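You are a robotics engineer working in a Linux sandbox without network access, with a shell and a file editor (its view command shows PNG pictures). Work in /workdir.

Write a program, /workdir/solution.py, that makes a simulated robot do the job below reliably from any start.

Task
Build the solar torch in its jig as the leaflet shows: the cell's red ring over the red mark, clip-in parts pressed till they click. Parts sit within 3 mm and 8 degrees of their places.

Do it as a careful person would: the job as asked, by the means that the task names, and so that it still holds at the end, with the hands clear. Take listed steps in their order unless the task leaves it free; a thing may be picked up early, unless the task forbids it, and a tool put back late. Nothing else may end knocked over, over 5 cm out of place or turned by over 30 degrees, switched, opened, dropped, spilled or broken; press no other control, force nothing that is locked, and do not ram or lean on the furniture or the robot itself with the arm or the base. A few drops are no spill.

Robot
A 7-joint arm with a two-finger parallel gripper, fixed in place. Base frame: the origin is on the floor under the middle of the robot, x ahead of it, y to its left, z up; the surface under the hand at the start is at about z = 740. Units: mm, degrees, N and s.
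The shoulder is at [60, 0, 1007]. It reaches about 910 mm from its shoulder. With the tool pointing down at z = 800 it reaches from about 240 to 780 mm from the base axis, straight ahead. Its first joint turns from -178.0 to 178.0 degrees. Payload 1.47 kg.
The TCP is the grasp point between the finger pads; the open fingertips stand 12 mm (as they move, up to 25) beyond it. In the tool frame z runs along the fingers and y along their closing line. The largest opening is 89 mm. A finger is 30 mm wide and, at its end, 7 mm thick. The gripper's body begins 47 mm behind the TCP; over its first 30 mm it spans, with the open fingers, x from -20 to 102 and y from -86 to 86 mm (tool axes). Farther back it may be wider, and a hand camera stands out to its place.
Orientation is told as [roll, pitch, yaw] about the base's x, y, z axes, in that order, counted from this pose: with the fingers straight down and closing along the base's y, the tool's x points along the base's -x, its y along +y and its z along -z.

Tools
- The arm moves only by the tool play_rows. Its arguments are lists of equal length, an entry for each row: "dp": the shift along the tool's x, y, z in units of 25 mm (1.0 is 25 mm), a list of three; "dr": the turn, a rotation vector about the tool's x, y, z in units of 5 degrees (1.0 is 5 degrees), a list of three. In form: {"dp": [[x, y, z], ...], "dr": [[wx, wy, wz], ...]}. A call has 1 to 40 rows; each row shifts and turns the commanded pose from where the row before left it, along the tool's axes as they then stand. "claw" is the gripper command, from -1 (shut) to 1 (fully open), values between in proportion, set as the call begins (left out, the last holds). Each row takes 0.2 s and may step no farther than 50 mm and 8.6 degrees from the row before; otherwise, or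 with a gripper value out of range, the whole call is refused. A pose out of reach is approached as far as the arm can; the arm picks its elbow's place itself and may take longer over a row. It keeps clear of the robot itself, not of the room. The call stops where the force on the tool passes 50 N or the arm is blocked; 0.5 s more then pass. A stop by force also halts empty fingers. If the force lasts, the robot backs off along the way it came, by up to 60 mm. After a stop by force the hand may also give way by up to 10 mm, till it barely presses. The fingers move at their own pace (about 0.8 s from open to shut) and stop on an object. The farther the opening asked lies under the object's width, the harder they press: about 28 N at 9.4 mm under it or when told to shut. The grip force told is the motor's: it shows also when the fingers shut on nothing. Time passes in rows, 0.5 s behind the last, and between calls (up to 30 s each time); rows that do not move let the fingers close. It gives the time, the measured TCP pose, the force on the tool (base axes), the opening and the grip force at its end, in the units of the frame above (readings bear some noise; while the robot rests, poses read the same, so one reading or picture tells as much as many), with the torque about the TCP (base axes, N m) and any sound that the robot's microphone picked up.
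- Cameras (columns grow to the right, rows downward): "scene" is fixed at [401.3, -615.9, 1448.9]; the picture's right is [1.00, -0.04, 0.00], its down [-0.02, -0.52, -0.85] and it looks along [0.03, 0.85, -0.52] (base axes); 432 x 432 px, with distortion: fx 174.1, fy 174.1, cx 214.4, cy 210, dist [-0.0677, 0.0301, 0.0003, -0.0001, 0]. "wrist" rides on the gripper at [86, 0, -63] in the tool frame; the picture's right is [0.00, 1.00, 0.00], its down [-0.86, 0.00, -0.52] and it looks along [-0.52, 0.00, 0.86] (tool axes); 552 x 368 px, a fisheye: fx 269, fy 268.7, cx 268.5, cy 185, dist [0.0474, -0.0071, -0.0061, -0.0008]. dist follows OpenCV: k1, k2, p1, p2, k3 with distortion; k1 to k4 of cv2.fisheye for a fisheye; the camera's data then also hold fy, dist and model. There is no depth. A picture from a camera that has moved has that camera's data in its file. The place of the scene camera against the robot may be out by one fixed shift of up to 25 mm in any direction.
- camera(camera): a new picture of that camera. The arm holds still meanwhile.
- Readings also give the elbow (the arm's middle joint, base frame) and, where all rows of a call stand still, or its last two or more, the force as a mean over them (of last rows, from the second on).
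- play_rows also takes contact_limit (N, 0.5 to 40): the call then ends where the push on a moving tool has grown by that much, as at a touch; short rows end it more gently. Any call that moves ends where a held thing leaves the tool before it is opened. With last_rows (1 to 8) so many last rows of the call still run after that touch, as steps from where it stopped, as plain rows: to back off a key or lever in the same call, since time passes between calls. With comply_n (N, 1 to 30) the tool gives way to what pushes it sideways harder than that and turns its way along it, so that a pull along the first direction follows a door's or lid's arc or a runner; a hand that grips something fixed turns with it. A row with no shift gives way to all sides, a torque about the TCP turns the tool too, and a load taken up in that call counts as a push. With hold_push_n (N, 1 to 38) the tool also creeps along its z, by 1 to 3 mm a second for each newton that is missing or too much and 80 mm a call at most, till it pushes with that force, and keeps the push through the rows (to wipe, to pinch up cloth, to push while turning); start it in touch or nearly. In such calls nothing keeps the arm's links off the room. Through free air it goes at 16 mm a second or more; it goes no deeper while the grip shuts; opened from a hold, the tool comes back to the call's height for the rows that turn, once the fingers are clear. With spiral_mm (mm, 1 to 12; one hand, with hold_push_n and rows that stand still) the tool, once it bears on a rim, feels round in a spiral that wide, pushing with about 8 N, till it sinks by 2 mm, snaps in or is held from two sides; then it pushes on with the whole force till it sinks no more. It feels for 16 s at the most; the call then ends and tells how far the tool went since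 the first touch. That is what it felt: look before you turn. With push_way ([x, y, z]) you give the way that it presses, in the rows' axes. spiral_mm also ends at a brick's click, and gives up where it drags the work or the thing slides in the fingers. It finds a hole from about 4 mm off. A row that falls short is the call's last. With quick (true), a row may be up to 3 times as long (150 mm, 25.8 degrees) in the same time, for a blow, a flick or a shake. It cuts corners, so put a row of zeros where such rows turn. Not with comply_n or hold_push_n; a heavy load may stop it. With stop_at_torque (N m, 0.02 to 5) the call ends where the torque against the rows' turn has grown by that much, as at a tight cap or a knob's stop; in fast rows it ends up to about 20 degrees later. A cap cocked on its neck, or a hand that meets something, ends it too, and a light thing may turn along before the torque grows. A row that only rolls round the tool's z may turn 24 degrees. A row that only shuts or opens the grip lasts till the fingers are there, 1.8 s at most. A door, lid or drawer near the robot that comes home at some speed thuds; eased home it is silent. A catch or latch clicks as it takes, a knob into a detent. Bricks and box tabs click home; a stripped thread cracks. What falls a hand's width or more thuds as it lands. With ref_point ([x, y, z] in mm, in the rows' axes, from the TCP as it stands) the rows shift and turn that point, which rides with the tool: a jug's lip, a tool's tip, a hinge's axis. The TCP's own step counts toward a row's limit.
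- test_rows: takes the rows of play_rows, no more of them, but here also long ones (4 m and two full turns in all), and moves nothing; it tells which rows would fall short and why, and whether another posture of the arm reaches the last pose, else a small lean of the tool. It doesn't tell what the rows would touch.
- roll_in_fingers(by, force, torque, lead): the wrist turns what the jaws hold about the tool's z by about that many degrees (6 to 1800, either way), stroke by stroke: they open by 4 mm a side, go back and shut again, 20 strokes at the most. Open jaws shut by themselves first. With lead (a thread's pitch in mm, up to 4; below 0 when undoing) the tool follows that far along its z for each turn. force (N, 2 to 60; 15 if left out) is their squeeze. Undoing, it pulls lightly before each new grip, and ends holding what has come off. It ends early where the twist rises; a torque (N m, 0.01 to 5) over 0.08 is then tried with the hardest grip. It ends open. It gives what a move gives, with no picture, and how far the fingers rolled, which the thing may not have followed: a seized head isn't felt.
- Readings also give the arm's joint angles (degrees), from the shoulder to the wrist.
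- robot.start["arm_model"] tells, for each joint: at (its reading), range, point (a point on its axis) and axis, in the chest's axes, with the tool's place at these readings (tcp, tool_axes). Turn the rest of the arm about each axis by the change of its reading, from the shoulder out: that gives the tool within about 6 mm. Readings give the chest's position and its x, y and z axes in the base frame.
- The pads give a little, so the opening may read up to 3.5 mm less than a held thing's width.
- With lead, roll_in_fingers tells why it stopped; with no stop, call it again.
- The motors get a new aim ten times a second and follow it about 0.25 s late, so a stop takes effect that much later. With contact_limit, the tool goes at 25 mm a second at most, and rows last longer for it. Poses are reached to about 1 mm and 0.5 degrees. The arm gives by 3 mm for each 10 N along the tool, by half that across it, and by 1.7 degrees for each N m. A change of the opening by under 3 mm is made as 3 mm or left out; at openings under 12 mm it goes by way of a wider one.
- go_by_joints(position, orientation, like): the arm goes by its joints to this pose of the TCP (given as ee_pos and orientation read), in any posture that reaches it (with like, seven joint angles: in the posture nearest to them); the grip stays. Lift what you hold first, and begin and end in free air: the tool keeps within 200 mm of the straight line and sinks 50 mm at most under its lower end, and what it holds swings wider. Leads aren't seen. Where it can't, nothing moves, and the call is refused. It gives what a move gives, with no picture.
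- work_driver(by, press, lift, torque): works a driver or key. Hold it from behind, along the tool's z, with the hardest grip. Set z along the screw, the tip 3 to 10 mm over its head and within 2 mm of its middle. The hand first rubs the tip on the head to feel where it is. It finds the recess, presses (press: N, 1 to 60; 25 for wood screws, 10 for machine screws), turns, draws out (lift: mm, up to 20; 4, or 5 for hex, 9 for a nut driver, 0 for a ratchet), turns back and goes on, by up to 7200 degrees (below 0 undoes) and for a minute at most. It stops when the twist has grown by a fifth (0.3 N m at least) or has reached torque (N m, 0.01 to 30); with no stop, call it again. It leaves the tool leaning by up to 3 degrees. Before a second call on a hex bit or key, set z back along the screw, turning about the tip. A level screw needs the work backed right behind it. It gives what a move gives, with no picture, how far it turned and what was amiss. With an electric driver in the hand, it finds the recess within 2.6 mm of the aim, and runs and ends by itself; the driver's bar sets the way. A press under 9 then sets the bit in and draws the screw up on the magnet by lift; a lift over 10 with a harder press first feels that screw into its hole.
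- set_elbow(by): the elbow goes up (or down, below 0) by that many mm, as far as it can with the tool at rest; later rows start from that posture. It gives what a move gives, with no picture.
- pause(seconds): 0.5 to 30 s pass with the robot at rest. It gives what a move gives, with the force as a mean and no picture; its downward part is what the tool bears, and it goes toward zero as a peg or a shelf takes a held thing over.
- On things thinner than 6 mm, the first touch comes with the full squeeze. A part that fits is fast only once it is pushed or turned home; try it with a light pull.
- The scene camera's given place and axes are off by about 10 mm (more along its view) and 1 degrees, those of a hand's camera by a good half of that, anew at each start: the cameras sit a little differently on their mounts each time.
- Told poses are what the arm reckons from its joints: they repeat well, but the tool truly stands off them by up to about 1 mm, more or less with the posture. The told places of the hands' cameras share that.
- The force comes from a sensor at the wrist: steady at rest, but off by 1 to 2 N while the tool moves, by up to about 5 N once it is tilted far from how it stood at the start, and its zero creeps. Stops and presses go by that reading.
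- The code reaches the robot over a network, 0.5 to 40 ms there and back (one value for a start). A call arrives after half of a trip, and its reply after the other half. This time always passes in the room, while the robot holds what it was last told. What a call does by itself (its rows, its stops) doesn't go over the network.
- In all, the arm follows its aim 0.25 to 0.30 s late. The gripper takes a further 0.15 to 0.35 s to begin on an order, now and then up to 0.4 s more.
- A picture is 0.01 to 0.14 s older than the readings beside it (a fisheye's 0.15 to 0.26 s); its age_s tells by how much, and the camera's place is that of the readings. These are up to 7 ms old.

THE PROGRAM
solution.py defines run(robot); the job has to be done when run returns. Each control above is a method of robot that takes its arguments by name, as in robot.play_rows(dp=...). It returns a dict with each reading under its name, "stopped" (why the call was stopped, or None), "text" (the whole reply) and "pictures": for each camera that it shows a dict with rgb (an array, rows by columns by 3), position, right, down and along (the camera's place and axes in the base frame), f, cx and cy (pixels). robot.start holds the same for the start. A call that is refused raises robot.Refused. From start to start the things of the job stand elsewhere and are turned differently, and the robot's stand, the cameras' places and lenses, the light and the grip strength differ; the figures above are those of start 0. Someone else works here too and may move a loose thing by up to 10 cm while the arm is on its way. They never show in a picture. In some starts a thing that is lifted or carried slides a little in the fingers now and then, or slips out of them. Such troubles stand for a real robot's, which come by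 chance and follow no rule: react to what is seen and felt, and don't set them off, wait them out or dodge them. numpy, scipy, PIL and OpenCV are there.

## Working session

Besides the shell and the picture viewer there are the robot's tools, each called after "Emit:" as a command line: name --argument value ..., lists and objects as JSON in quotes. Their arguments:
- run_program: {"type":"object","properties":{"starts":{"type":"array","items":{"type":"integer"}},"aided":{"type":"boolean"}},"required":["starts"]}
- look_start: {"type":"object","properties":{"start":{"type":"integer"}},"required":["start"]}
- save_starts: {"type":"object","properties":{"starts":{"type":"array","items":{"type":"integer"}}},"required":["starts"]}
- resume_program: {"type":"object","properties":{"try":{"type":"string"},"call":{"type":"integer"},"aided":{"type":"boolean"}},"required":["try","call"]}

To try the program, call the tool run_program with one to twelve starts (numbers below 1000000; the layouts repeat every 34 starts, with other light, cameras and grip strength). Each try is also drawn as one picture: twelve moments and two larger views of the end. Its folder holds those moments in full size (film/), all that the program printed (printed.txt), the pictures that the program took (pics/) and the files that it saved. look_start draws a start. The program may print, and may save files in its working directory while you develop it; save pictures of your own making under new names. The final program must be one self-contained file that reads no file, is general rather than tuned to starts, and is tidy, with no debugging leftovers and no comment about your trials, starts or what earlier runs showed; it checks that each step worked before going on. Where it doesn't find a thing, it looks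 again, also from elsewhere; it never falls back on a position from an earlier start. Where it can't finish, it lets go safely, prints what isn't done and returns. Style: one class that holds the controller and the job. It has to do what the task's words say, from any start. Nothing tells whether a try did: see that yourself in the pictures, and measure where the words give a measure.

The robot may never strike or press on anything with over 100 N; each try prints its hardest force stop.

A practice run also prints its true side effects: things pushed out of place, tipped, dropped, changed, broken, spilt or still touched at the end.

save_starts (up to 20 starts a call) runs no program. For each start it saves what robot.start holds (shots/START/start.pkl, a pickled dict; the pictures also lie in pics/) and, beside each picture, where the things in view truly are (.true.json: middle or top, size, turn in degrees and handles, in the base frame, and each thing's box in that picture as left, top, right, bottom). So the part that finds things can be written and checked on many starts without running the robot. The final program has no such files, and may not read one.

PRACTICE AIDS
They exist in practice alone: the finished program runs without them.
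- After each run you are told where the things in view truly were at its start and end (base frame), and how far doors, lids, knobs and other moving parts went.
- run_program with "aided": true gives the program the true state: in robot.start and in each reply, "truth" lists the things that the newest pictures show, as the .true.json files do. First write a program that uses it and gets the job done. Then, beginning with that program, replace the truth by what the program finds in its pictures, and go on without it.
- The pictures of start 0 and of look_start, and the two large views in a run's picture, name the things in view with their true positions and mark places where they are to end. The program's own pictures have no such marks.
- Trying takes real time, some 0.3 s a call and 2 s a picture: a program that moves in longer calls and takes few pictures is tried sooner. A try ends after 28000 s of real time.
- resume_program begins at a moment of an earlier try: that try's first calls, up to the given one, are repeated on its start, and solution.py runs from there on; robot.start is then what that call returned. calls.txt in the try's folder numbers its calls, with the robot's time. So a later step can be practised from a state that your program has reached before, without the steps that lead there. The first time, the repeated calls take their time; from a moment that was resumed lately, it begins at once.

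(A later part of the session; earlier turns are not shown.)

```bash
cd /workdir && cat src/a_head.py src/b_shapes.py src/c_parts.py
```

```text
"""Builds the solar torch in its jig, guided by the wrist camera and the force sensor.

Frames: the torch's x runs from its tail to its head, z points up and the origin lies in the middle
of the plane in which the two shells meet. Poses are 4x4 matrices; units are mm, degrees and N.
"""
from functools import lru_cache, partial
from itertools import product
from types import SimpleNamespace

import cv2
import numpy as np
from scipy.ndimage import gaussian_filter1d
from scipy.spatial import ConvexHull
from scipy.spatial.transform import Rotation

DOWN = np.diag([-1.0, 1.0, -1.0])
UP = np.array([0.0, 0.0, 1.0])
CAMERA = np.array([[0.0, -0.8558, -0.5173, 86.1],      # the wrist camera in the tool's frame
                   [1.0, 0.0, 0.0, 0.0],
                   [0.0, -0.5173, 0.8558, -62.7],
                   [0.0, 0.0, 0.0, 1.0]])
SHOULDER = np.array([60.0, 0.0, 1007.0])
REACH = 642.0                 # from the shoulder to the wrist, with the elbow still a little bent
OPEN = 89.0
CLEAR_HEIGHT = 120.0
TALLEST = 70.0                # no thing of the kit stands higher over the bench
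LEAN = 63.0
ENOUGH_ROOM = 2.5
UNSEEN = 0.5                  # what a point out of sight counts for in a search by colour
SAG, DRIFT = 0.4, 0.16        # how far the arm gives, upward and outward, for each newton of pressing


# ---------------------------------------------------------------------------------- geometry

def turn(vector):
    """Rotation matrix of a rotation vector in degrees."""
    return cv2.Rodrigues(np.radians(np.asarray(vector, float)))[0]


def turn_vector(matrix):
    return np.degrees(Rotation.from_matrix(matrix).as_rotvec())


def pose(position=(0, 0, 0), yaw=0.0, pitch=0.0, rotation=None):
    out = np.eye(4)
    out[:3, :3] = turn([0, 0, yaw]) @ turn([0, pitch, 0]) if rotation is None else rotation
    out[:3, 3] = position
    return out


def shift(x=0.0, y=0.0, z=0.0):
    return pose((x, y, z))


def rolled(angle):
    return pose(rotation=turn([angle, 0, 0]))


def apply(frame, points):
    return np.asarray(points, float) @ frame[:3, :3].T + frame[:3, 3]


def inverse(frame):
    return pose(-frame[:3, :3].T @ frame[:3, 3], rotation=frame[:3, :3].T)


def heading(frame):
    return float(np.degrees(np.arctan2(frame[1, 0], frame[0, 0])))


def wrap(angle):
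    return (angle + 180.0) % 360.0 - 180.0


def unit(vectors):
    vectors = np.asarray(vectors, float)
    return vectors / (np.linalg.norm(vectors, axis=-1, keepdims=True) + 1e-12)


def along_axis(position, axis):
    """A frame with x along an axis and y level."""
    return pose(position, np.degrees(np.arctan2(axis[1], axis[0])), -elevation(axis))


def elevation(axis):
    return float(np.degrees(np.arctan2(axis[2], np.hypot(axis[0], axis[1]))))


def hand(position, yaw, pitch=0.0):
    """Pose of the tool. With yaw 0 its camera stands on the -x side and looks towards +x."""
    return pose(position, yaw, pitch) @ pose(rotation=DOWN)


def tip_depth(gap):
    """How far the fingertips stand beyond the TCP at this opening."""
    return np.sqrt(55.0 ** 2 - (gap / 2 - 9.0) ** 2) - 29.85


def azimuth(position):
    return float(np.degrees(np.arctan2(position[1] - SHOULDER[1], position[0] - SHOULDER[0])))


def outward(position):
    return unit((position - SHOULDER) * [1, 1, 0])


def overreach(tool):
    """How much too short the arm is for a pose of the tool."""
    position, along, out = tool[:3, 3], tool[:3, 2], outward(tool[:3, 3])
    wrist = position - 247 * along - 76 * unit(out - (out @ along) * along)
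    return max(0.0, np.linalg.norm(wrist - SHOULDER) - REACH)


def within_reach(tool):
    """The same pose or, where the arm is too short for it, one that leans outward about the fingertips."""
    tips = pose(apply(tool, (0, 0, 22)))
    for _ in range(4):
        lean = np.cross(outward(tips[:3, 3]), UP) * min(10.0, overreach(tool) / 4.7)
        tool = tips @ pose(rotation=turn(lean)) @ inverse(tips) @ tool
    return tool


def yaw_and_lean(tool):
    """Splits the tool's turn into a yaw and a lean from the upright."""
    axis = np.cross(UP, -tool[:3, 2])
    lean = unit(axis) * np.degrees(np.arctan2(np.linalg.norm(axis), -tool[2, 2]))
    return heading(turn(-lean) @ tool[:3, :3] @ DOWN), lean


def lean_of(tool):
    return float(np.degrees(np.arccos(np.clip(-tool[2, 2], -1, 1))))


def wrist_angle(tool):
    """The angle that the last joint takes at this pose of the tool."""
    return wrap(azimuth(tool[:3, 3]) + 180.0 - yaw_and_lean(tool)[0])


def easier(tool):
    """The same pose, or the one turned half round where that keeps the last joint off its end."""
    return tool if abs(wrist_angle(tool)) < 150 else tool @ pose(yaw=180)


# ----------------------------------------------------------------------------------- cameras

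def project(view, points):
    """Pixels of points that are given in the camera's own axes."""
    radius = np.hypot(points[..., 0], points[..., 1]) + 1e-9
    k = view.dist
    if view.fisheye:
        angle = np.arctan2(radius, points[..., 2])
        a2 = angle * angle
        bent = angle * (1 + a2 * (k[0] + a2 * (k[1] + a2 * (k[2] + a2 * k[3]))))
    else:
        slope = np.minimum(radius / np.maximum(points[..., 2], 1e-6), 3.0)
        bent = slope * (1 + k[0] * slope ** 2 + k[1] * slope ** 4)
    return points[..., :2] * (bent / radius)[..., None] * view.focal + view.centre


def pixels(view, points):
    """Pixels of points that are given in the base frame."""
    return project(view, (np.asarray(points, float) - view.pose[:3, 3]) @ view.pose[:3, :3])


def sample(image, where, outside=0.0):
    where = np.asarray(where, np.float32)
    grid = where if where.ndim == 3 else where[None]
    out = cv2.remap(image, grid[..., 0], grid[..., 1], cv2.INTER_LINEAR,
                    borderMode=cv2.BORDER_CONSTANT, borderValue=outside)
    return out if where.ndim == 3 else out[0]


def cue(view, name):
    """A picture in which one kind of surface stands out."""
    if name not in view.cues:
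        red, green, blue = cv2.split(view.rgb)
        view.cues[name] = {
            "any": lambda: view.rgb,
            "cool": lambda: cv2.GaussianBlur((green + blue) / 2 - red, (0, 0), 1.0).clip(-28, 28),
            "vivid": lambda: 2 * view.rgb - view.rgb.mean(2, keepdims=True),
            "glass": lambda: np.dstack([1.15 * view.rgb, 7 * cue(view, "cool")]),
            "light": lambda: red,
            "dark": lambda: -np.maximum(red, green),
            "red": lambda: red - np.maximum(green, blue),
            "yellow": lambda: (red + green) / 2 - blue,
            "green": lambda: green - (red + blue) / 2,
        }[name]()
    return view.cues[name]


def plan_view(view, image, frame, x_range, y_range, step):
    """The image as seen from above in the x-y plane of a frame, and where that is in sight."""
    xs, ys = np.meshgrid(np.arange(*x_range, step), np.arange(*y_range, step))
    where = pixels(view, apply(frame, np.dstack([xs, ys, np.zeros_like(xs)])))
    return sample(image, where), sample(view.clear, where)


def best_views(views, point, count=4):
    """The numbers of the nearest views that have a point in plain sight."""
    in_sight = [k for k, view in enumerate(views)
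                if sample(view.clear, pixels(view, point + 12 * np.vstack([np.eye(3), -np.eye(3)]))).mean() > 0.8]
    return sorted(in_sight, key=lambda k: np.linalg.norm(views[k].pose[:3, 3] - point))[:count]


def cover(view, name):
    """Per pixel, from 0 to 1: how much it looks like this material."""
    def ramp(value, low, high):
        return ((value - low) / (high - low)).clip(0, 1)

    if name not in view.covers:
        red, green, blue = cv2.split(cv2.GaussianBlur(view.rgb, (0, 0), 0.7) + 4)
        warm, cool = red / green, blue / green
        view.covers[name] = {
            "bench": lambda: ramp(warm, 0.8, 0.65) * ramp(np.abs(cool - 1), 0.4, 0.3),
            "other": lambda: 1 - cover(view, "bench"),
            "grey": lambda: ramp(warm, 0.65, 0.85) * ramp(cool, 0.5, 0.65) * ramp(red, 25, 50),
            "black": lambda: ramp(warm, 0.7, 0.85) * ramp(cool, 1.4, 1.25) * ramp(green, 105, 80),
            "yellow": lambda: ramp(cool, 0.65, 0.45) * ramp(warm, 0.75, 0.9) * ramp(warm, 1.5, 1.3),
            "green": lambda: ramp(cool, 0.8, 0.62) * ramp(warm, 0.8, 0.65),
            "board": lambda: ramp(cool, 0.9, 0.8) * ramp(cool, 0.5, 0.6) * ramp(warm, 0.76, 0.62),
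            "orange": lambda: ramp(warm, 1.3, 1.7) * ramp(red / blue, 1.6, 2.2),
            "blue": lambda: ramp(cool, 1.12, 1.27) * ramp(blue / red, 1.15, 1.3) * ramp(warm, 0.55, 0.7),
        }[name]()
    return view.covers[name]


def tint(view, names):
    return np.max([cover(view, name) for name in names], 0)


def best_matches(plan, outline, angles, count, step):
    """Where a filled outline with a free margin matches a map best: score, column, row and angle of each place."""
    size = np.linalg.norm(outline, axis=1).max()
    half = int((size + 9) / step) + 2
    scores = []
    for angle in angles:
        inside = np.zeros((2 * half + 1,) * 2, np.uint8)
        corners = np.asarray(outline) @ turn([0, 0, angle])[:2, :2].T / step + half
        cv2.fillPoly(inside, [np.round(corners * 16).astype(np.int32)], 1, shift=4)
        away = cv2.distanceTransform(1 - inside, cv2.DIST_L2, 3) * step
        border = (away > 3) & (away <= 9)
        scores.append(cv2.filter2D(plan, -1, inside / inside.sum() - border / border.sum(),
                                   borderType=cv2.BORDER_CONSTANT))
    best, which = np.max(scores, 0), np.argmax(scores, 0)
    found = []
    for _ in range(count):
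        _, score, _, (column, row) = cv2.minMaxLoc(best)
        found.append((score, column, row, angles[which[row, column]]))
        cv2.circle(best, (column, row), int((size + 10) / step), -1, -1)
    return found


# ------------------------------------------------------------------------------------ shapes

def solid(corners, look="any", creases=True):
    """A convex body with its faces and edges; look names the cue that shows its outline."""
    corners = np.asarray(corners, float)
    hull = ConvexHull(corners)
    normals = hull.equations[:, :3]
    edges = [(np.delete(face, k), i, j) for i, face in enumerate(hull.simplices)
             for k, j in enumerate(hull.neighbors[i]) if j > i and normals[i] @ normals[j] < 0.99995]
    ends, left, right = (np.array(column) for column in zip(*edges))
    start, span = corners[ends[:, 0]], corners[ends[:, 1]] - corners[ends[:, 0]]
    counts = np.ceil(np.linalg.norm(span, axis=1) / 2.5).astype(int)
    owner = np.repeat(np.arange(len(counts)), counts)
    share = np.concatenate([(np.arange(n) + 0.5) / n for n in counts])
    _, distinct = np.unique(hull.equations.round(4), axis=0, return_index=True)
    return SimpleNamespace(planes=hull.equations[distinct], corners=corners[hull.vertices], look=look,
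                           creases=creases, points=start[owner] + span[owner] * share[:, None],
                           tangents=unit(span)[owner], left=normals[left][owner], right=normals[right][owner])


def box(xs, ys, zs, look="any", creases=True):
    return solid([(x, y, z) for x in xs for y in ys for z in zs], look, creases)


def turned(profile, look="any", arc=(0, 360), sides=32, creases=False):
    """A body of revolution about x, from pairs of x and radius."""
    angles = np.radians(np.linspace(*arc, sides + 1))
    return solid([(x, r * np.cos(a), r * np.sin(a)) for x, r in profile for a in angles], look, creases)


def line(corners, look, kind="step", closed=False, spacing=2.0):
    """Points along a level line. A step falls off to the right of its way; a ridge is a bright strip."""
    corners = np.asarray(corners, float)
    points, tangents = [], []
    for a, b in zip(corners, np.roll(corners, -1, 0) if closed else corners[1:]):
        count = max(1, int(round(np.linalg.norm(b - a) / spacing)))
        points.extend(a + (b - a) * (np.arange(count)[:, None] + 0.5) / count)
        tangents.extend([unit(b - a)] * count)
    return SimpleNamespace(points=np.array(points), tangents=np.array(tangents),
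                           outward=np.cross(tangents, UP), look=look, kind=kind)


def patch(xs, ys, z, look, kind="step", spacing=2.0):
    return line([(xs[0], ys[0], z), (xs[1], ys[0], z), (xs[1], ys[1], z), (xs[0], ys[1], z)],
                look, kind, True, spacing)


def ring(x, y, z, radius, look, kind="step", count=20):
    angles = np.linspace(0, 2 * np.pi, count, endpoint=False)
    reach = radius / np.cos(np.pi / count)
    return line([(x + reach * np.cos(a), y + reach * np.sin(a), z) for a in angles], look, kind, True, 99.0)


def hoop(x, radius, look, kind="step", count=40):
    """A circle about the x axis."""
    flat = ring(0, 0, 0, radius, look, kind, count)
    return SimpleNamespace(points=np.roll(flat.points, 1, 1) + [x, 0, 0], tangents=np.roll(flat.tangents, 1, 1),
                           outward=np.roll(flat.outward, 1, 1), look=look, kind=kind)


def shape(solids=(), lines=(), bulk=None):
    """A figure: bodies that show and hide edges, lines drawn on them, and the room that it takes."""
    solids = list(solids)
    return SimpleNamespace(solids=solids, lines=list(lines), bulk=list(solids if bulk is None else bulk))


def fingers(gap, grown=0.0, look=None):
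    """The fingers and their links in the tool's frame."""
    tip, inner, g = tip_depth(gap), gap / 2, grown
    return shape(part for s in (1, -1) for part in (
        box((-15 - g, 15 + g), (s * (inner - g), s * (inner + 6.5 + g)), (tip - 38, tip + g), look, False),
        solid([(x, s * (inner + y), tip - z) for x in (-13 - g, 13 + g) for y, z in (
            (5, 0.5 - g), (7 + g, 0.5 - g), (14 + g, 16 - g), (14 + g, 40), (5, 40))], None),
        solid([(x, s * y, z) for x in (-20 - g, 20 + g) for y, z in (
            (inner + 2 - g, tip - 38 + g), (inner + 22 + g, tip - 38 + g), (inner + 42 + g, tip - 54),
            (inner + 42 + g, -80), (0, -80), (inner * 0.6, tip - 62))], None)))


@lru_cache(maxsize=None)
def gripper(gap):
    """The bodies of the whole hand: fingers, palm, camera and wrist."""
    return fingers(gap).solids + [box((-22, 22), (-48, 48), (-80, -47)), box((20, 104), (-35, 35), (-95, -47)),
                                  box((-52, 52), (-52, 52), (-260, -80))]


def gather(things, points=()):
    """Bodies in their frames and loose points, merged for quick tests of distance."""
    bodies = [(body, frame) for solids, frame in things for body in solids]
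    planes = [body.planes @ inverse(frame) for body, frame in bodies]
    return SimpleNamespace(planes=np.vstack(planes), firsts=np.cumsum([0] + [len(p) for p in planes[:-1]]),
                           points=np.vstack([apply(frame, body.points[::2]) for body, frame in bodies]
                                            + [np.reshape(points, (-1, 3))]))


def distance(fixed, moving, frame):
    """About how far two gathered sets of bodies stand apart, the second of them in a frame."""
< truncated lines 349-496 >
...lur) for image in images], centres, turns))
        niche = np.round(np.hstack([centres, levers[1] * turns[:, :, 0]]) / cell)[order]
        best = np.repeat(order[np.sort(np.unique(niche, axis=0, return_index=True)[1])[:keep]], 12)
        jitter = (np.arange(len(best)) % 12 > 0)[:, None] * random.normal(0, spread, (2, len(best), 3))
        centres, turns = centres[best] + jitter[0], turns[best] @ Rotation.from_rotvec(jitter[1] / levers).as_matrix()
    return [pose(centre, rotation=rotation) for centre, rotation in zip(centres[::12], turns[::12])]


def scatter(corners, spot, height, pitch, roll):
    """Many random middles and turns of a body that rests up to a height over a spot."""
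    random, count = np.random.default_rng(1), 20000
    angles = np.column_stack([random.uniform(-180, 180, count), random.normal(0, (pitch, roll), (count, 2))])
    turns = Rotation.from_euler("ZYX", angles, degrees=True).as_matrix()
    centres = spot + random.uniform(-22, 22, (count, 3)) * [1, 1, 0]
    centres[:, 2] += height * random.uniform(size=count) ** 1.5 - (turns[:, 2] @ corners.T).min(1)
    return centres - turns @ corners.mean(0) * [1, 1, 0], turns


def search_circles(views, fields, circles, start):
    """The likeliest frames of a round part: its circles (x, radius, weight) have to follow edges in the pictures."""
    def rate(blurred, centres, turns):
        total = 0
        for (x, radius, weight), (view, field) in product(circles, zip(views, blurred)):
            at = pixels(view, in_frames(hoop(x, radius, None, count=24).points, centres, turns)).astype(np.float32)
            u, v = np.moveaxis(np.roll(at, -1, 1) - np.roll(at, 1, 1), 2, 0)
            cosine, sine = np.moveaxis(sample(field, at), 2, 0)
            total += weight * (((v * v - u * u) * cosine - 2 * u * v * sine) / (u * u + v * v + 1.0)).mean(1)
        return total

    return [along_axis(frame[:3, 3], frame[:3, 0]) for frame in evolve(rate, fields, *start, (np.inf, 23, 23), 8)]


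def inner_points(bodies):
    """Some points that lie just inside the edges of bodies."""
    points = np.vstack([body.points for body in bodies])
    middle, size = (points.max(0) + points.min(0)) / 2, np.ptp(points, axis=0) / 2
    return middle + (points[::len(points) // 50 + 1] - middle) * (1 - 2 / size).clip(0)


def filled(views, covers, points):
    """For each view, the share of points (along the last but one axis) that show a colour."""
    return [sample(image, pixels(view, points), UNSEEN).mean(-1) for view, image in zip(views, covers)]


def search_filled(views, covers, points, start):
    """The likeliest frames of a part whose inner points have to show its colour in every picture."""
    def rate(blurred, centres, turns):
        return sum(filled(views, blurred, in_frames(points, centres, turns)))

    length, width, _ = np.ptp(points, axis=0) / 2
    covers = [np.maximum(image, UNSEEN * (1 - view.clear)) for view, image in zip(views, covers)]
    return evolve(rate, covers, *start, (width, length, length), 6)


# ---------------------------------------------------------------------------- the kit's parts

def both_sides(xs, ys, zs, look="any"):
    return [box(xs, (s * ys[0], s * ys[1]), zs, look) for s in (1, -1)]


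def saddle(xs):
    cheek = [(19.1, 22.7), (19.1, 31), (21.9, 34.1), (30, 34.1), (30, 22.7)]
    return [box(xs, (-30, 30), (8, 22.7))] + [solid([(x, s * y, z) for x in xs for y, z in cheek]) for s in (1, -1)]


def end_stop(side, top):
    section = [(83.5, 8), (83.5, top - 3), (85.6, top), (92.9, top), (92.9, 8)]
    return solid([(side * x, y, z) for x, z in section for y in (-18, 18)])


def shell_wall(inset):
    """The line of the lower shell's wall, from one side of the head round the tail to the other."""
    side = [(-82.4 + inset, 19.8), (36, 19.8), (40, 22.8), (45, 24.8), (52, 26.1), (60, 26.7), (66, 26.8)]
    return [(x, y - inset, 0) for x, y in side[::-1]] + [(x, inset - y, 0) for x, y in side]


HEAD_PROFILE = [(33, 17.0), (36, 19.3), (40, 22.6), (45, 24.8), (52, 26.1), (60, 26.7), (68, 26.8), (76, 26.3),
                (83, 25.4)]

JIG = shape([box((-107.5, 107.5), (-39.6, 39.6), (0, 8), None), *saddle((-74.9, -56.9)), *saddle((7, 25)),
             box((59.9, 79.9), (-16, 16), (8, 13.4)), end_stop(-1, 35.1), end_stop(1, 26.4),
             *(box((x - 3, x + 3), (y - 3, y + 3), (8, 9), None) for x in (-100, 100) for y in (-32, 32))],
            [patch((-107.5, 107.5), (-39.6, 39.6), 8, "light", spacing=2.5)])
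JIG_PLATE = shape([], [patch((-107.5, 107.5), (-39.6, 39.6), 8, "light", spacing=4)])
HOLDER = shape([], [patch((-120, 120), (-45, 45), 14, "light", spacing=4)],
               [box((-120, 120), (-45, 45), (0, 14)), box((38.7, 46), (-0.5, 25.5), (14, 38)),
                box((60, 69.7), (1, 24), (14, 16.5)), box((67.5, 69.7), (1, 24), (14, 20.5)),
                box((-11, 1), (14, 26), (14, 21.5)), box((-95, -55), (15, 29), (14, 21.5)),
                box((-108.5, -41), (-35, -13), (9, 14)), box((102, 106), (-5, 33), (3, 14))])      # two are pockets
FLOORS = [("holder", (104, 14), (5, 24), 3), ("holder", (-75, -24), (34, 10), 9), ("holder", (0, 0), (117, 42), 14),
          ("jig", (0, 0), (104, 36), 8)]       # on which plate, the middle, half the size and the height of each
LEAFLET = shape([], [], [solid([(x, y, z) for x in (-215, 215) for y, z in ((0, 0), (153, 265), (195, 0))])])


def rectangle(x, y):
    return [(-x, -y), (x, -y), (x, y), (-x, y)]


def disc(radius):
    return [(radius * np.cos(angle), radius * np.sin(angle)) for angle in np.radians(range(0, 361, 20))]


def half_shell(side, look):
    """The outside of a shell: side is -1 for the lower one and 1 for the upper one."""
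    section = [(19.7, 0), (19.3, 9), (17.5, 14.5), (13, 17)]
    body = solid([(x, s * y, side * z) for x in (-82.3, 36) for s in (1, -1) for y, z in section], look, False)
    return [body, turned(HEAD_PROFILE, look, (0, 180 * side), 16)]


SHELL_OUTLINE = [(x, y) for x, y, _ in shell_wall(0)] + [(83, -25), (83, 25)]
GREEN = shape([*both_sides((-83, 36), (18, 19.8), (-17, -0.3), None), box((-5.5, -3.5), (-5, 5), (-17, -0.7), None)],
              [line(shell_wall(0.9), "green", "ridge"), patch((-19.3, -6.2), (-7.1, 7.1), -15, "red", spacing=1.0),
               *(line([(x, -4, -0.2), (x, 4, -0.2)], "light", "ridge", spacing=0.7) for x in (-74, -4.3))],
              half_shell(-1, None))
YELLOW = shape(half_shell(1, "yellow"), [ring(15, 0, 17.51, 4, "dark"),
                                         *(patch((x - 2.5, x + 2.5), (-3, 3), 17.52, "red", spacing=0.8)
                                           for x in (-59.3, -14.3))])
CELL = shape([turned([(-32.3, 8.2), (-31.5, 9.1), (31.5, 9.1), (32.3, 8.2)], "any")])
BOARD = shape([box((-5.7, 5.7), (-5.7, 5.7), (1.6, 10.5), None)],
              [patch((-15.5, 15.5), (-13.6, 13.6), 1.6, "vivid", spacing=1.5), ring(0, 0, 14.6, 2.4, "light")],
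              [box((-15.5, 15.5), (-13.5, 13.5), (0, 1.6)), box((-6, 6), (-6, 6), (1.6, 14.6))])
BARE_BOARD = shape([box((-15.5, 15.5), (-13.6, 13.6), (0, 1.6), "any", False)])
PANEL = shape([box((-32, 32), (-13, 13), (0, 3), "vivid", False)])
LENS = shape([turned([(-1.5, 21.5), (-0.7, 22.7), (0.7, 22.7), (1.5, 21.5)], "glass")],
             bulk=[turned([(-1.5, 23), (1.5, 23)])])
BUTTON = shape([solid(turned([(0, 5.3), (2, 6.45), (9.2, 6.45), (10, 5.7)], sides=20).corners[:, ::-1], "red", False)])
REFLECTOR = shape([turned([(-1.3, 22.8), (1.3, 22.8)]), turned([(-24.8, 8), (-18.6, 8)], creases=True),
                   turned([(-18.6, 7.9), (-14, 12.7), (-8, 16.7), (-1.3, 20)])], [hoop(1.32, 19.4, "any")])


def new_hold(origin, width, crosswise=False, avoid=(), thin=False):
    """A place on a part for the pads: y is their closing line, and they must keep clear of some of its bodies.

    At a thin hold the fingers have to feel their way down to what the part lies on.
    """
    return SimpleNamespace(frame=pose(origin, 90 * crosswise), width=width, avoid=list(avoid), thin=thin)


def shell_holds(figure, heights):
    body, head = figure.bulk
    avoid = [solid(body.corners * [1, 0.85, 1]), head]
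    return [new_hold((x, 0, z), 39.6, False, avoid) for x in (-30, -62, 8) for z in heights]


def squared(held, hold):
    """A part's frame in the tool once the pads have centred a hold and turned it flat to them."""
    between = held @ hold.frame
    ahead, across = unit(between[:3, 0] * [1, 0, 1]), [0, np.sign(between[1, 1]), 0]
    flat = np.column_stack([ahead, across, np.cross(ahead, across)])
    return pose(between[:3, 3] * [1, 0, 1], rotation=flat) @ inverse(hold.frame)


def layings(spec, held, hold):
    """Poses of the tool that lay a held part on the origin, turned more or less far towards rest, with their costs."""
    at_rest, bodies = spec.rest @ inverse(held), gripper(hold.width)
    for left in sorted({max(0, lean_of(at_rest) - limit) for limit in (75, 60, 52, 45, 38, 30, 0)}):
        tool = pose(rotation=turn(-unit(yaw_and_lean(at_rest)[1]) * left)) @ at_rest
        bottom, (x, y, _) = lowest(spec.figure.bulk, tool @ held), (tool @ held)[:3, 3]
        fall = max(0, bottom - lowest(bodies[:6], tool), bottom - lowest(bodies[6:], tool) + 8)
        cost = fall / 1.5 + max(0, lean_of(tool) - 45) / 5 + 12 * left / spec.rights + 80 * (left > spec.rights + 3)
        yield cost, shift(-x, -y, 3 + fall - bottom) @ tool


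def new_part(figure, seat, grip, holds, hover, gate, squeeze=12.0, home=None, rest=pose(), rights=50, likes=(pose(),),
             outline=None, colours=(), circles=None, mark=None, under=None, in_hand=None, tops=(), clips=False,
             ledge=None, sure=0.55):
    """What the job needs to know of a part.

    seat: its frame in the torch; home: its frame in the holder; rest: its frame when it lies on the bench;
    rights: the tilt from which it falls back to rest; likes: turns that leave it as it is;
    grip: the hold that sets it in; holds: those to move it by; squeeze: how far under its width the fingers are sent;
    outline, colours, circles: what it is searched by;
    mark: a box round the edges that tell it best; under, in_hand: how it looks overturned and between the fingers;
    sure: the share of its edges that has to be found;
    hover: a height over the seat at which it touches nothing; gate: it has gone in if it gets lower than this,
    or if the fingertips get down to the ledge of the torch;
    tops: x and z of points on it once it is home, with the hand's yaw to touch them; clips: it has to click.
    """
    return SimpleNamespace(**locals())


SPINS = [rolled(angle) for angle in range(0, 360, 15)]
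BOWL = solid(REFLECTOR.bulk[2].corners * [1, 0.85, 0.85] + [3, 0, 0])
PARTS = {
    "green shell": new_part(
        GREEN, seat=pose(), grip=new_hold((-24, 0, -12.5), 39.6), holds=shell_holds(GREEN, (-12.5, -4.5)),
        hover=18, gate=2.5, rest=pose((0, 0, 22.5), pitch=-4.2), rights=65, outline=SHELL_OUTLINE, colours=["green"],
        mark=box((-21, -5), (-9, 9), (-16, -14)), under=shape(half_shell(-1, "green"))),
    "cell": new_part(
        CELL, seat=shift(-39.7, 0, -6), grip=new_hold((0, 0, 0.5), 18),
        holds=[new_hold((0, 0, 0), 18), new_hold((0, 0, 0), 64.6, True)],
        hover=19, gate=8.0, home=pose((-75, -24, 18), 180), rest=shift(z=9), likes=SPINS, outline=rectangle(32, 9),
        colours=["blue", "orange"], tops=[(-39.7, 2.5, 180)], clips=True, ledge=2.5),
    "switch board": new_part(
        BOARD, seat=shift(15.3, 0, -1.2), grip=new_hold((0, 0, 8.3), 12, False, BARE_BOARD.bulk),
        holds=[new_hold((0, 0, 8.3), 12, True, BARE_BOARD.bulk), new_hold((0, 0, 0.8), 27, thin=True),
               new_hold((0, 0, 0.8), 31, True, thin=True)],
        hover=8, gate=2.2, home=shift(-5, 20, 22), rights=76, outline=rectangle(15, 13), colours=["board"],
        mark=box((-4, 4), (-4, 4), (14, 15)), under=shape(BARE_BOARD.solids, bulk=BOARD.bulk), in_hand=BARE_BOARD,
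        sure=0.66),
    "reflector": new_part(
        REFLECTOR, seat=shift(69.8), grip=new_hold((0, 0, -1), 45.6),
        holds=[new_hold((0, 0, -1), 45.6), new_hold((-21.7, 0, -1), 16, False, [REFLECTOR.bulk[0], BOWL])],
        hover=14, gate=1.0, rest=pose((0, 0, 20), pitch=-32), rights=35, likes=SPINS, outline=disc(20),
        circles=[(0, 22.8, 2), (1.3, 19.4, 1), (-24.8, 8, 1)], mark=box((-30, -5), (-30, 30), (-30, 30)),
        tops=[(43.5, 8, 90)], ledge=0, sure=0.52),
    "lens": new_part(
        LENS, seat=shift(77.9), grip=new_hold((11.4, 0, -1), 46, thin=True), holds=[new_hold((0, 0, 0), 46, thin=True)],
        hover=14, gate=1.0, home=shift(104, 14, 26), rest=pose((0, 0, 1.5), pitch=90),
        likes=[spin @ pose(yaw=yaw) for yaw in (0, 180) for spin in SPINS], outline=disc(28) + disc(18)[::-1],
        circles=[(-0.7, 22.7, 1), (0.7, 22.7, 1)], tops=[(87.7, 22.2, 180), (43.5, 8, 90)], ledge=0, sure=0.52),
    "yellow shell": new_part(
        YELLOW, seat=pose(), grip=new_hold((-10, 0, 5.5), 39.6), holds=shell_holds(YELLOW, (5.5, 12)),
        hover=14, gate=6.0, rights=65, outline=SHELL_OUTLINE, colours=["yellow"],
        mark=box((-65, 22), (-6, 6), (17, 18)), under=shape(half_shell(1, "yellow")),
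        tops=[(-37, 17.4, 180)], clips=True, sure=0.5),
    "solar panel": new_part(
        PANEL, seat=shift(-36.8, 0, 17.4), grip=new_hold((0, 0, 2.2), 26, thin=True),
        holds=[*(new_hold((x, 0, 1.5), 26, thin=True) for x in (0, -18, 18)),
               new_hold((0, 0, 1.5), 64, True, thin=True)],
        hover=8, gate=4.0, squeeze=4, home=shift(-75, 22, 22), rights=76, outline=rectangle(32, 13),
        colours=["blue", "black"], tops=[(-37, 20.3, 180)], clips=True, sure=0.62),
    "push button": new_part(
        BUTTON, seat=shift(15, 0, 17.1), grip=new_hold((0, 0, 6), 13),
        holds=[new_hold((0, 0, z), 13) for z in (6, 8, 9.7)],
        hover=10, gate=5.0, squeeze=4, rights=32, likes=[pose(yaw=yaw) for yaw in range(0, 360, 15)], outline=disc(6.5),
        colours=["orange"], tops=[(15, 27.1, 180)], clips=True),
}
OVERLAP = 2.5                 # how far the fingertips reach beyond a hold
RISE = 2.9                    # how far over a thin hold they begin to feel
FIGURES = {"jig": JIG, "holder": HOLDER, "leaflet": LEAFLET, **{name: spec.figure for name, spec in PARTS.items()}}
LOOSE = ("push button", "reflector", "yellow shell")
SWINGING = ("green shell", "reflector", "yellow shell")       # these are held away from their middle of mass
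SPINNING = ("cell", "reflector", "lens")                      # these are alike all round their x
ROUND = ("reflector", "lens", "push button")
BENCH = (360, 310)            # how far from the jig parts are searched for
NUDGES = [shift(9), shift(-9), shift(1.5), shift(-1.5), shift(z=2), shift(z=-2), pose(yaw=5), pose(yaw=-5),
          pose(pitch=5), pose(pitch=-5), rolled(8), rolled(-8), pose()]
SEARCH = [(0, 0), (1, 0), (-1, 0), (0, 1), (0, -1), (2, 0), (-2, 0), (3, 0), (-3, 0)]
```

```bash
cd /workdir && sed -n 97,250p src/b_shapes.py
```

```text
def distance(fixed, moving, frame):
    """About how far two gathered sets of bodies stand apart, the second of them in a frame."""
    def nearest(bodies, points):
        heights = points @ bodies.planes[:, :3].T + bodies.planes[:, 3]
        return np.maximum.reduceat(heights, bodies.firsts, 1).min()
    return min(nearest(fixed, apply(frame, moving.points)), nearest(moving, apply(inverse(frame), fixed.points)))


def lowest(bodies, frame):
    return min(apply(frame, body.corners)[:, 2].min() for body in bodies)


def turned_over(figure):
    """The move that puts a figure's first body upside down in the same room."""
    heights = figure.bulk[0].corners[:, 2]
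    return shift(z=heights.min() + heights.max()) @ rolled(180)


def depth_in(body, points):
    """How deep points lie in a body (below zero outside)."""
    return -(points @ body.planes[:, :3].T + body.planes[:, 3]).max(-1)


def hidden_by(body, points, eye):
    """Whether a body stands between the eye and points."""
    height = points @ body.planes[:, :3].T + body.planes[:, 3] + 0.1
    climb = body.planes[:, :3] @ eye + body.planes[:, 3] + 0.1 - height
    share = -height / np.where(np.abs(climb) < 1e-9, 1e-9, climb)
    return (np.where(climb < 0, share, 0).max(1).clip(0) < np.where(climb >= 0, share, 1).min(1).clip(max=1))


def concealed(things, points, eye):
    """Whether any of some figures, each in its frame, stands between the eye and points."""
    hidden = np.zeros(len(points), bool)
    for figure, frame in things:
        local = apply(inverse(frame), np.vstack([points, eye]))
        for body in figure.bulk:
            hidden |= hidden_by(body, local[:-1], local[-1])
    return hidden


def visible_edges(figure, frame, view, others):
    """The lines and the bodies' edges of a figure that show in a view."""
    eye = apply(inverse(frame), view.pose[:3, 3])
    found = [(part, None) for part in figure.lines]
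    for body in figure.solids:
        if body.look is None:
            continue
        sight = unit(eye - body.points)
        left, right = (sight * body.left).sum(1), (sight * body.right).sum(1)
        sharp = (body.left * body.right).sum(1) < 0.8
        crease = body.creases & sharp & (left > 0.08) & (right > 0.08)
        for keep, look in ((left * right < 0, body.look), (crease, "any")):
            found.append((SimpleNamespace(points=body.points[keep], tangents=body.tangents[keep], look=look,
                                          outward=unit(body.left + body.right)[keep], kind="step"), body))
    groups = {}
    for part, owner in found:
        keep = np.ones(len(part.points), bool)
        for body in figure.solids:
            if body is not owner:
                keep &= ~hidden_by(body, part.points, eye)
                if owner is not None:
                    keep &= depth_in(body, part.points) < -0.1
        groups.setdefault((part.look, part.kind), []).append(
            np.hstack([part.points, part.tangents, part.outward])[keep])
    for (look, kind), rows in groups.items():
        rows = np.vstack(rows)
        rows = rows[~concealed(others, apply(frame, rows[:, :3]), view.pose[:3, 3])]
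        if len(rows):
            yield rows, look, kind


def trace_edges(figure, frame, view, reach, others=()):
    """Looks for a figure's edges within reach (pixels) of where they should show.

    Returns a row for each point: its place on the figure, the pixel found, the normal and a weight.
    """
    result = [np.zeros((0, 8))]
    offsets = np.arange(-reach - 3, reach + 3.01, 0.5)
    for rows, look, kind in visible_edges(figure, frame, view, others):
        points = rows[:, :3]
        at = pixels(view, apply(frame, points))
        tangent = pixels(view, apply(frame, points + 0.2 * rows[:, 3:6])) - at
        along = unit(tangent)
        normal = along[:, ::-1] * [1, -1]
        out = pixels(view, apply(frame, points + 0.2 * rows[:, 6:])) - at
        normal *= np.where((normal * out).sum(1) < 0, -1, 1)[:, None]
        keep = (sample(view.lit, at) > 0.99) & (np.linalg.norm(tangent, axis=1) > 0.04)
        if not keep.any():
            continue
        points, at, along, normal = points[keep], at[keep], along[keep], normal[keep]
        comb = at[:, None] + offsets[None, :, None] * normal[:, None]
        profile = sum(sample(cue(view, look), comb + k * along[:, None]) for k in (-1, 0, 1)) / 3
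        if kind == "ridge":
            response = -12 * gaussian_filter1d(profile, 3.0, 1, order=2, mode="nearest", truncate=5)
        else:
            response = -2 * gaussian_filter1d(profile, 1.5, 1, order=1, mode="nearest")
            if response.ndim == 3:
                response = np.sqrt((response ** 2).mean(2))
        middle, before, after = response[:, 6:-6], response[:, 5:-7], response[:, 7:-5]
        peaks = np.where((middle >= before) & (middle > after), middle.clip(0), 0)
        best = (np.sqrt(peaks) * np.exp(-0.5 * (offsets[6:-6] / reach) ** 2)).argmax(1)
        index = np.arange(len(best)), best
        bend = np.minimum(before[index] - 2 * middle[index] + after[index], -1e-6)
        found = offsets[6:-6][best] + (0.25 * (before[index] - after[index]) / bend).clip(-0.5, 0.5)
        weight = ((peaks[index] - 2.0) / 6.0).clip(0, 1)
        result.append(np.column_stack([points, at + found[:, None] * normal, normal, weight]))
    return np.vstack(result)


def unknown(view, things):
    """Per pixel: whether it shows neither a known thing nor the edge of a known plate."""
    known = np.zeros(view.clear.shape, np.uint8)
    for figure, frame in things:
        for body in figure.bulk:
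            points = body.points[apply(inverse(view.pose) @ frame, body.points)[:, 2] > 0]
            edges = pixels(view, apply(frame, points)).astype(np.int32)
            if np.ptp(body.corners[:, 1]) > 70 > np.ptp(body.corners[:, 2]):
                for at in edges:
                    cv2.circle(known, at.tolist(), 1, 1, -1)
                continue
            for x in np.unique((points[:, 0] - body.corners[:, 0].min()) // 60):      # long edges show bent
                near = np.abs(points[:, 0] - body.corners[:, 0].min() - 60 * x - 30) < 34
                cv2.fillConvexPoly(known, cv2.convexHull(edges[near]), 1)
    return view.clear * (1 - cv2.dilate(known, np.ones((7, 7))))


def unexplained(view, things, glass):
    """The edges in a picture that no known thing accounts for, as cosine and sine of their doubled angle.

    Glass shows on a pale plate only by its cool tint.
    """
    level = np.log(cv2.GaussianBlur(view.rgb[..., 0] + view.rgb[..., 1], (0, 0), 0.8) + 60)
    level -= glass * cue(view, "cool") / 36
    gx, gy = (cv2.Sobel(level, -1, *order) / 8 for order in ((1, 0), (0, 1)))
    weight = unknown(view, things) / (gx * gx + gy * gy + 0.035 ** 2)
    return np.dstack([gx * gx - gy * gy, 2 * gx * gy]) * weight[..., None]


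def in_frames(points, centres, turns):
    """The same points in each of many frames."""
    return centres[:, None] + points @ turns.transpose(0, 2, 1)


def evolve(rate, images, centres, turns, levers, count):
    """Breeds the best of many middles and turns, on ever sharper images, and returns them as frames."""
    random = np.random.default_rng(0)
    for blur, spread, keep, cell in ((3.5, 2.5, 1000, 3), (2.5, 2.0, 600, 3), (2.0, 1.3, 400, 3), (1.5, 0.8, 200, 4),
                                     (1.0, 0.5, 100, 4), (1.0, 0, count, 6)):
        order = np.argsort(-rate([cv2.GaussianBlur(image, (0, 0), blur) for image in images], centres, turns))
        niche = np.round(np.hstack([centres, levers[1] * turns[:, :, 0]]) / cell)[order]
        best = np.repeat(order[np.sort(np.unique(niche, axis=0, return_index=True)[1])[:keep]], 12)
        jitter = (np.arange(len(best)) % 12 > 0)[:, None] * random.normal(0, spread, (2, len(best), 3))
        centres, turns = centres[best] + jitter[0], turns[best] @ Rotation.from_rotvec(jitter[1] / levers).as_matrix()
```

```bash
cd /workdir && cat src/d_ctrl.py
```

```text
class Trouble(Exception):
    """A step that can't be finished."""


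class Miss(Trouble):
    """Something went wrong that may be put right by trying again."""


class TorchBuilder:
    """Moves the arm, finds the parts and puts the torch together."""

    def __init__(self, robot):
        self.robot = robot
        self.mount = CAMERA.copy()
        self.table = 740.0
        self.opening = OPEN
        self.zero = np.zeros(3)
        self.snaps = 0
        self.where = {}
        self.taken, self.astray, self.done, self.failed = set(), set(), [], []
        self.holding = None
        self.vacant = []
        self.read(robot.start)
        self.aim = self.tool.copy()

    # ------------------------------------------------------------------------------- the arm

    def note(self, *words):
        pass

    def read(self, reply):
        self.reply = reply
        attitude = Rotation.from_euler("xyz", reply["orientation"], degrees=True).as_matrix()
        self.tool = pose(reply["ee_pos"], rotation=attitude @ DOWN)
        self.gap = reply["finger_gap"]
        self.snaps += any(sound in str(reply.get("heard")) for sound in ("snap", "click"))
        self.force = np.array(reply.get("mean force", reply["force"]), float)
        return reply

    def rows(self, path):
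        steps = [inverse(a) @ b for a, b in zip([self.aim] + path, path)]
        return {"dp": [(step[:3, 3] / 25).tolist() for step in steps],
                "dr": [(turn_vector(step[:3, :3]) / 5).tolist() for step in steps]}

    def play(self, path, rest=0, **options):
        """Takes the tool through a list of poses, a row each, and then rests for some rows."""
        path = list(path)
        path += [path[-1] if path else self.aim] * rest
        for first in range(0, len(path), 40):
            chunk = path[first:first + 40]
            reply = self.read(self.robot.play_rows(**self.rows(chunk), **options))
            if reply["stopped"] or "out of reach" in reply["text"]:
                self.aim = self.tool.copy()
                return False
            self.aim = chunk[-1].copy()
        return True

    def path_to(self, goal, step=40.0, start=None):
        """Rows along a straight line; the hand turns the way round that its last joint allows."""
        start, goal = self.aim if start is None else within_reach(start), within_reach(goal)
        (yaw, lean), (goal_yaw, goal_lean) = yaw_and_lean(start), yaw_and_lean(goal)
        way = goal[:3, 3] - start[:3, 3]
        swing = wrap(goal_yaw - yaw)
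        if abs(swing) > 25:
            bearing = wrap(azimuth(goal[:3, 3]) - azimuth(start[:3, 3]))
            swing += 360 * round((bearing - wrist_angle(goal) + wrist_angle(start) - swing) / 360)
        angle = abs(swing) + np.linalg.norm(goal_lean - lean)
        count = int(max(1, np.ceil(np.linalg.norm(way) / step), np.ceil(angle / 8)))
        shares = np.arange(1, count + 1) / count
        return [pose(start[:3, 3] + way * s,
                     rotation=turn(lean + (goal_lean - lean) * s) @ turn([0, 0, yaw + swing * s]) @ DOWN)
                for s in shares]

    def run_through(self, path):
        """Moves through free air and comes to rest."""
        if not self.play(path, 3):
            raise Miss(str(self.reply["stopped"] or "a pose is out of reach"))
        self.aim = self.tool.copy()

    def move(self, goal, step=40.0):
        self.run_through(self.path_to(goal, step))

    def passes(self, path):
        """Whether the hand keeps clear of the leaflet at these poses."""
        if "leaflet" not in self.where:
            return True
        leaflet = gather([(LEAFLET.bulk, self.where["leaflet"])])
        hand_bodies = gather([(gripper(self.opening), pose())])
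        return all(distance(leaflet, hand_bodies, step) > 8 for step in path)

    def travel(self, goal, step=40.0):
        """Goes to a pose at a height that clears everything on the bench."""
        height, held = CLEAR_HEIGHT, self.holding
        for rung in self.path_to(goal, step) if held is not None else ():
            height = max(height, TALLEST + rung[2, 3] - lowest(PARTS[held.name].figure.bulk, rung @ held.frame))
        for level in self.table + height + np.array([0, 40, 80, 120, 160]):
            start, end = (shift(z=max(0, level - frame[2, 3])) @ frame for frame in (self.aim, goal))
            path = self.path_to(end, step, start)
            if self.passes(path[:-1]):
                break
        self.run_through(self.path_to(start, 20) + path + self.path_to(goal, 20, end))

    def align(self, goal, tolerance=0.3, tries=5):
        """Corrects the tool's pose till it reads as asked; a small detour frees the sticking joints."""
        goal = within_reach(goal)
        for count in range(tries):
            miss = inverse(goal) @ self.tool
            errors = *miss[:2, 3], miss[2, 3] / 2, *turn_vector(miss[:3, :3])
            if np.abs(errors).max() < tolerance * (1 + 0.15 * count):
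                break
            detour = goal @ pose((1.2, 1.2, -2.0), 0.8)
            self.run_through(self.path_to(detour) + [detour, goal])

    def feel(self, goal, limit=3.0, step=1.0):
        """Goes slowly to a pose; tells whether something was met on the way."""
        met = not self.play(self.path_to(goal, step), 2, contact_limit=limit)
        if met:
            self.play([], 3)
        else:
            self.aim = self.tool.copy()
        return met

    def touch(self, goal):
        """Comes down with shut fingers onto what is expected at a pose; tells how much higher it was met."""
        goal = easier(goal)
        self.set_gap(0)
        self.travel(shift(z=20) @ goal)
        self.align(shift(z=20) @ goal, 0.5, 3)
        self.zero = self.force.copy()
        self.feel(shift(z=-4) @ goal)
        return self.tool[2, 3] - goal[2, 3]

    def press(self, limit):
        """Presses straight down, harder and harder, till something snaps; then takes the load off.

        Returns how far the tool has sunk.
        """
        start, spot, snaps = self.aim, self.tool[:3, 3], self.snaps
        for force in np.arange(6, limit + 1, 5):
            done = self.snaps > snaps
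            step = (spot - self.tool[:3, 3]) * [1, 1, 0] - (force - self.load()) * (SAG * UP + DRIFT * outward(spot))
            if not self.play(self.path_to(shift(*step) @ self.aim, 1.5), 2) or done:
                break
        height = self.tool[2, 3] + 0.03 * self.load()
        self.move(shift(z=height + 0.5 - spot[2]) @ start, 2)
        return spot[2] - height

    def load(self):
        """The force with which the tool presses along its fingers."""
        return float((self.zero - self.force) @ self.tool[:3, 2])

    def swing_to(self, goal):
        """Goes by the joints to an upright pose, in the posture with the elbow up."""
        like = [azimuth(goal[:3, 3]), 0, 0, 100, 0, 80, wrist_angle(goal)]
        try:
            self.read(self.robot.go_by_joints(position=goal[:3, 3].tolist(), like=like,
                                              orientation=[0.0, 0.0, yaw_and_lean(goal)[0]]))
            self.aim = self.tool.copy()
        except self.robot.Refused:
            self.move(goal)

    def mind_elbow(self):
        """Brings the elbow back up, high over the jig, if it has wandered to one side."""
        if abs(self.reply["joint angles"][2]) > 30:
            goal = self.jig @ hand((0, -20, 200), -90)
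            self.travel(goal)
            self.swing_to(goal)

    def set_gap(self, gap):
        if gap != self.opening:
            self.opening = gap
            self.play([], 1, claw=float(np.clip(2 * gap / OPEN - 1, -1, 1)))

    # ---------------------------------------------------------------------------- the camera

    def look(self):
        """A picture of the wrist camera; the arm has to be at rest."""
        picture = self.robot.camera(camera="wrist")["pictures"]["wrist"]
        return self.wrist_view(picture, self.tool[:3, 3], self.gap)

    def wrist_view(self, picture, position, gap):
        view = self.plain_view(picture)
        view.tool = pose(position, rotation=view.pose[:3, :3] @ CAMERA[:3, :3].T)
        view.pose = view.tool @ self.mount
        view.gap = gap
        view.hand = fingers(gap, 1.5)
        view.lit[np.linalg.norm(np.dstack(np.meshgrid(*map(np.arange, view.lit.shape[::-1]))) - view.centre,
                                axis=2) > 1.05 * view.focal[0]] = 0
        view.clear = view.lit.copy()
        for body in fingers(gap, 5.0).solids:
            outline = cv2.convexHull(pixels(view, apply(view.tool, body.corners)).astype(np.int32))
            cv2.fillConvexPoly(view.clear, outline, 0.0)
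        return view

    @staticmethod
    def plain_view(picture):
        rgb = np.asarray(picture["rgb"], np.float32)
        axes = np.array([picture["right"], picture["down"], picture["along"]], float).T
        lit = np.zeros(rgb.shape[:2], np.float32)
        lit[5:-5, 5:-5] = 1
        return SimpleNamespace(rgb=rgb, lit=lit, clear=lit, cues={}, covers={},
                               dist=picture.get("dist", (0, 0, 0, 0)),
                               pose=pose(picture["position"], rotation=Rotation.from_matrix(axes).as_matrix()),
                               focal=np.array([picture["f"], picture.get("fy", picture["f"])]),
                               centre=np.array([picture["cx"], picture["cy"]]),
                               fisheye=picture.get("model") == "fisheye")

    def fit(self, views, targets, reaches=(6, 4, 2.5, 2), others=(), calibrate=False):
        """Moves figures till their edges match the pictures.

        A target has a figure, a frame and a slack: how far it may shift along and turn about a gauge's axes.
        A held target's frame counts from the tool. With calibrate, the camera's mount is fitted too.
        Each target gets its new frame and a score: the share of its edges that were found.
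        """
        slack = np.concatenate([t.slack for t in targets] + [np.array([8, 8, 8, 1.5, 1.5, 1.5]) * calibrate])
        free = np.flatnonzero(slack)
        starts, mount = [t.frame for t in targets], self.mount

        def frames(state):
            moves = [pose(part[:3], rotation=turn(part[3:])) for part in state.reshape(-1, 6)]
            moved = [t.gauge @ move @ inverse(t.gauge) @ start for t, move, start in zip(targets, moves, starts)]
            return moved, mount @ moves[-1]

        def misses(state, traces):
            placed, camera = frames(state)
            out = []
            for k, view, trace in traces:
                relative = inverse(camera if targets[k].held else view.tool @ camera) @ placed[k]
                out.append(((project(view, apply(relative, trace[:, :3])) - trace[:, 3:5]) * trace[:, 5:7]).sum(1))
            return np.concatenate(out)

        state = np.zeros(len(slack))
        for reach in reaches:
            placed, camera = frames(state)
            traces = []
            for view in views:
                view.pose = view.tool @ camera
                for k, target in enumerate(targets):
                    frame = view.tool @ placed[k] if target.held else placed[k]
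                    traces.append((k, view, trace_edges(target.figure, frame, view, reach,
                                                        [*others, (view.hand, view.tool)])))
            weight = np.concatenate([trace[:, 7] for _, _, trace in traces])
            for scale in (reach / 2, reach / 3, reach / 4):
                miss = misses(state, traces)
                slope = np.column_stack([(misses(state + 0.01 * np.eye(len(state))[i], traces) - miss) / 0.01
                                         for i in free])
                trust = 0.25 * weight / (1 + (miss / scale) ** 2) ** 2
                prior = 1 / slack[free] ** 2
                state[free] -= np.linalg.solve(slope.T @ (slope * trust[:, None]) + np.diag(prior),
                                               slope.T @ (trust * miss) + prior * state[free])
        placed, self.mount = frames(state)
        matched = weight * (np.abs(misses(state, traces)) < 0.9)
        owner = np.concatenate([np.full(len(trace), k) for k, _, trace in traces])
        points = np.vstack([trace[:, :3] for _, _, trace in traces])
        for view in views:
            view.pose = view.tool @ self.mount
        for k, target in enumerate(targets):
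            target.frame = placed[k]
            target.points, target.matched = points[owner == k], matched[owner == k]
            target.score = target.share = target.matched.sum() / max(20, len(target.matched))
            target.per_view = np.split(target.matched, np.cumsum([len(t) for j, _, t in traces if j == k])[:-1])
        return targets[0]

    @staticmethod
    def target(figure, frame, slack, gauge=None, held=False):
        gauge = pose(frame[:3, 3]) if gauge is None else gauge
        return SimpleNamespace(figure=figure, frame=frame, slack=np.array(slack, float), gauge=gauge, held=held)
```

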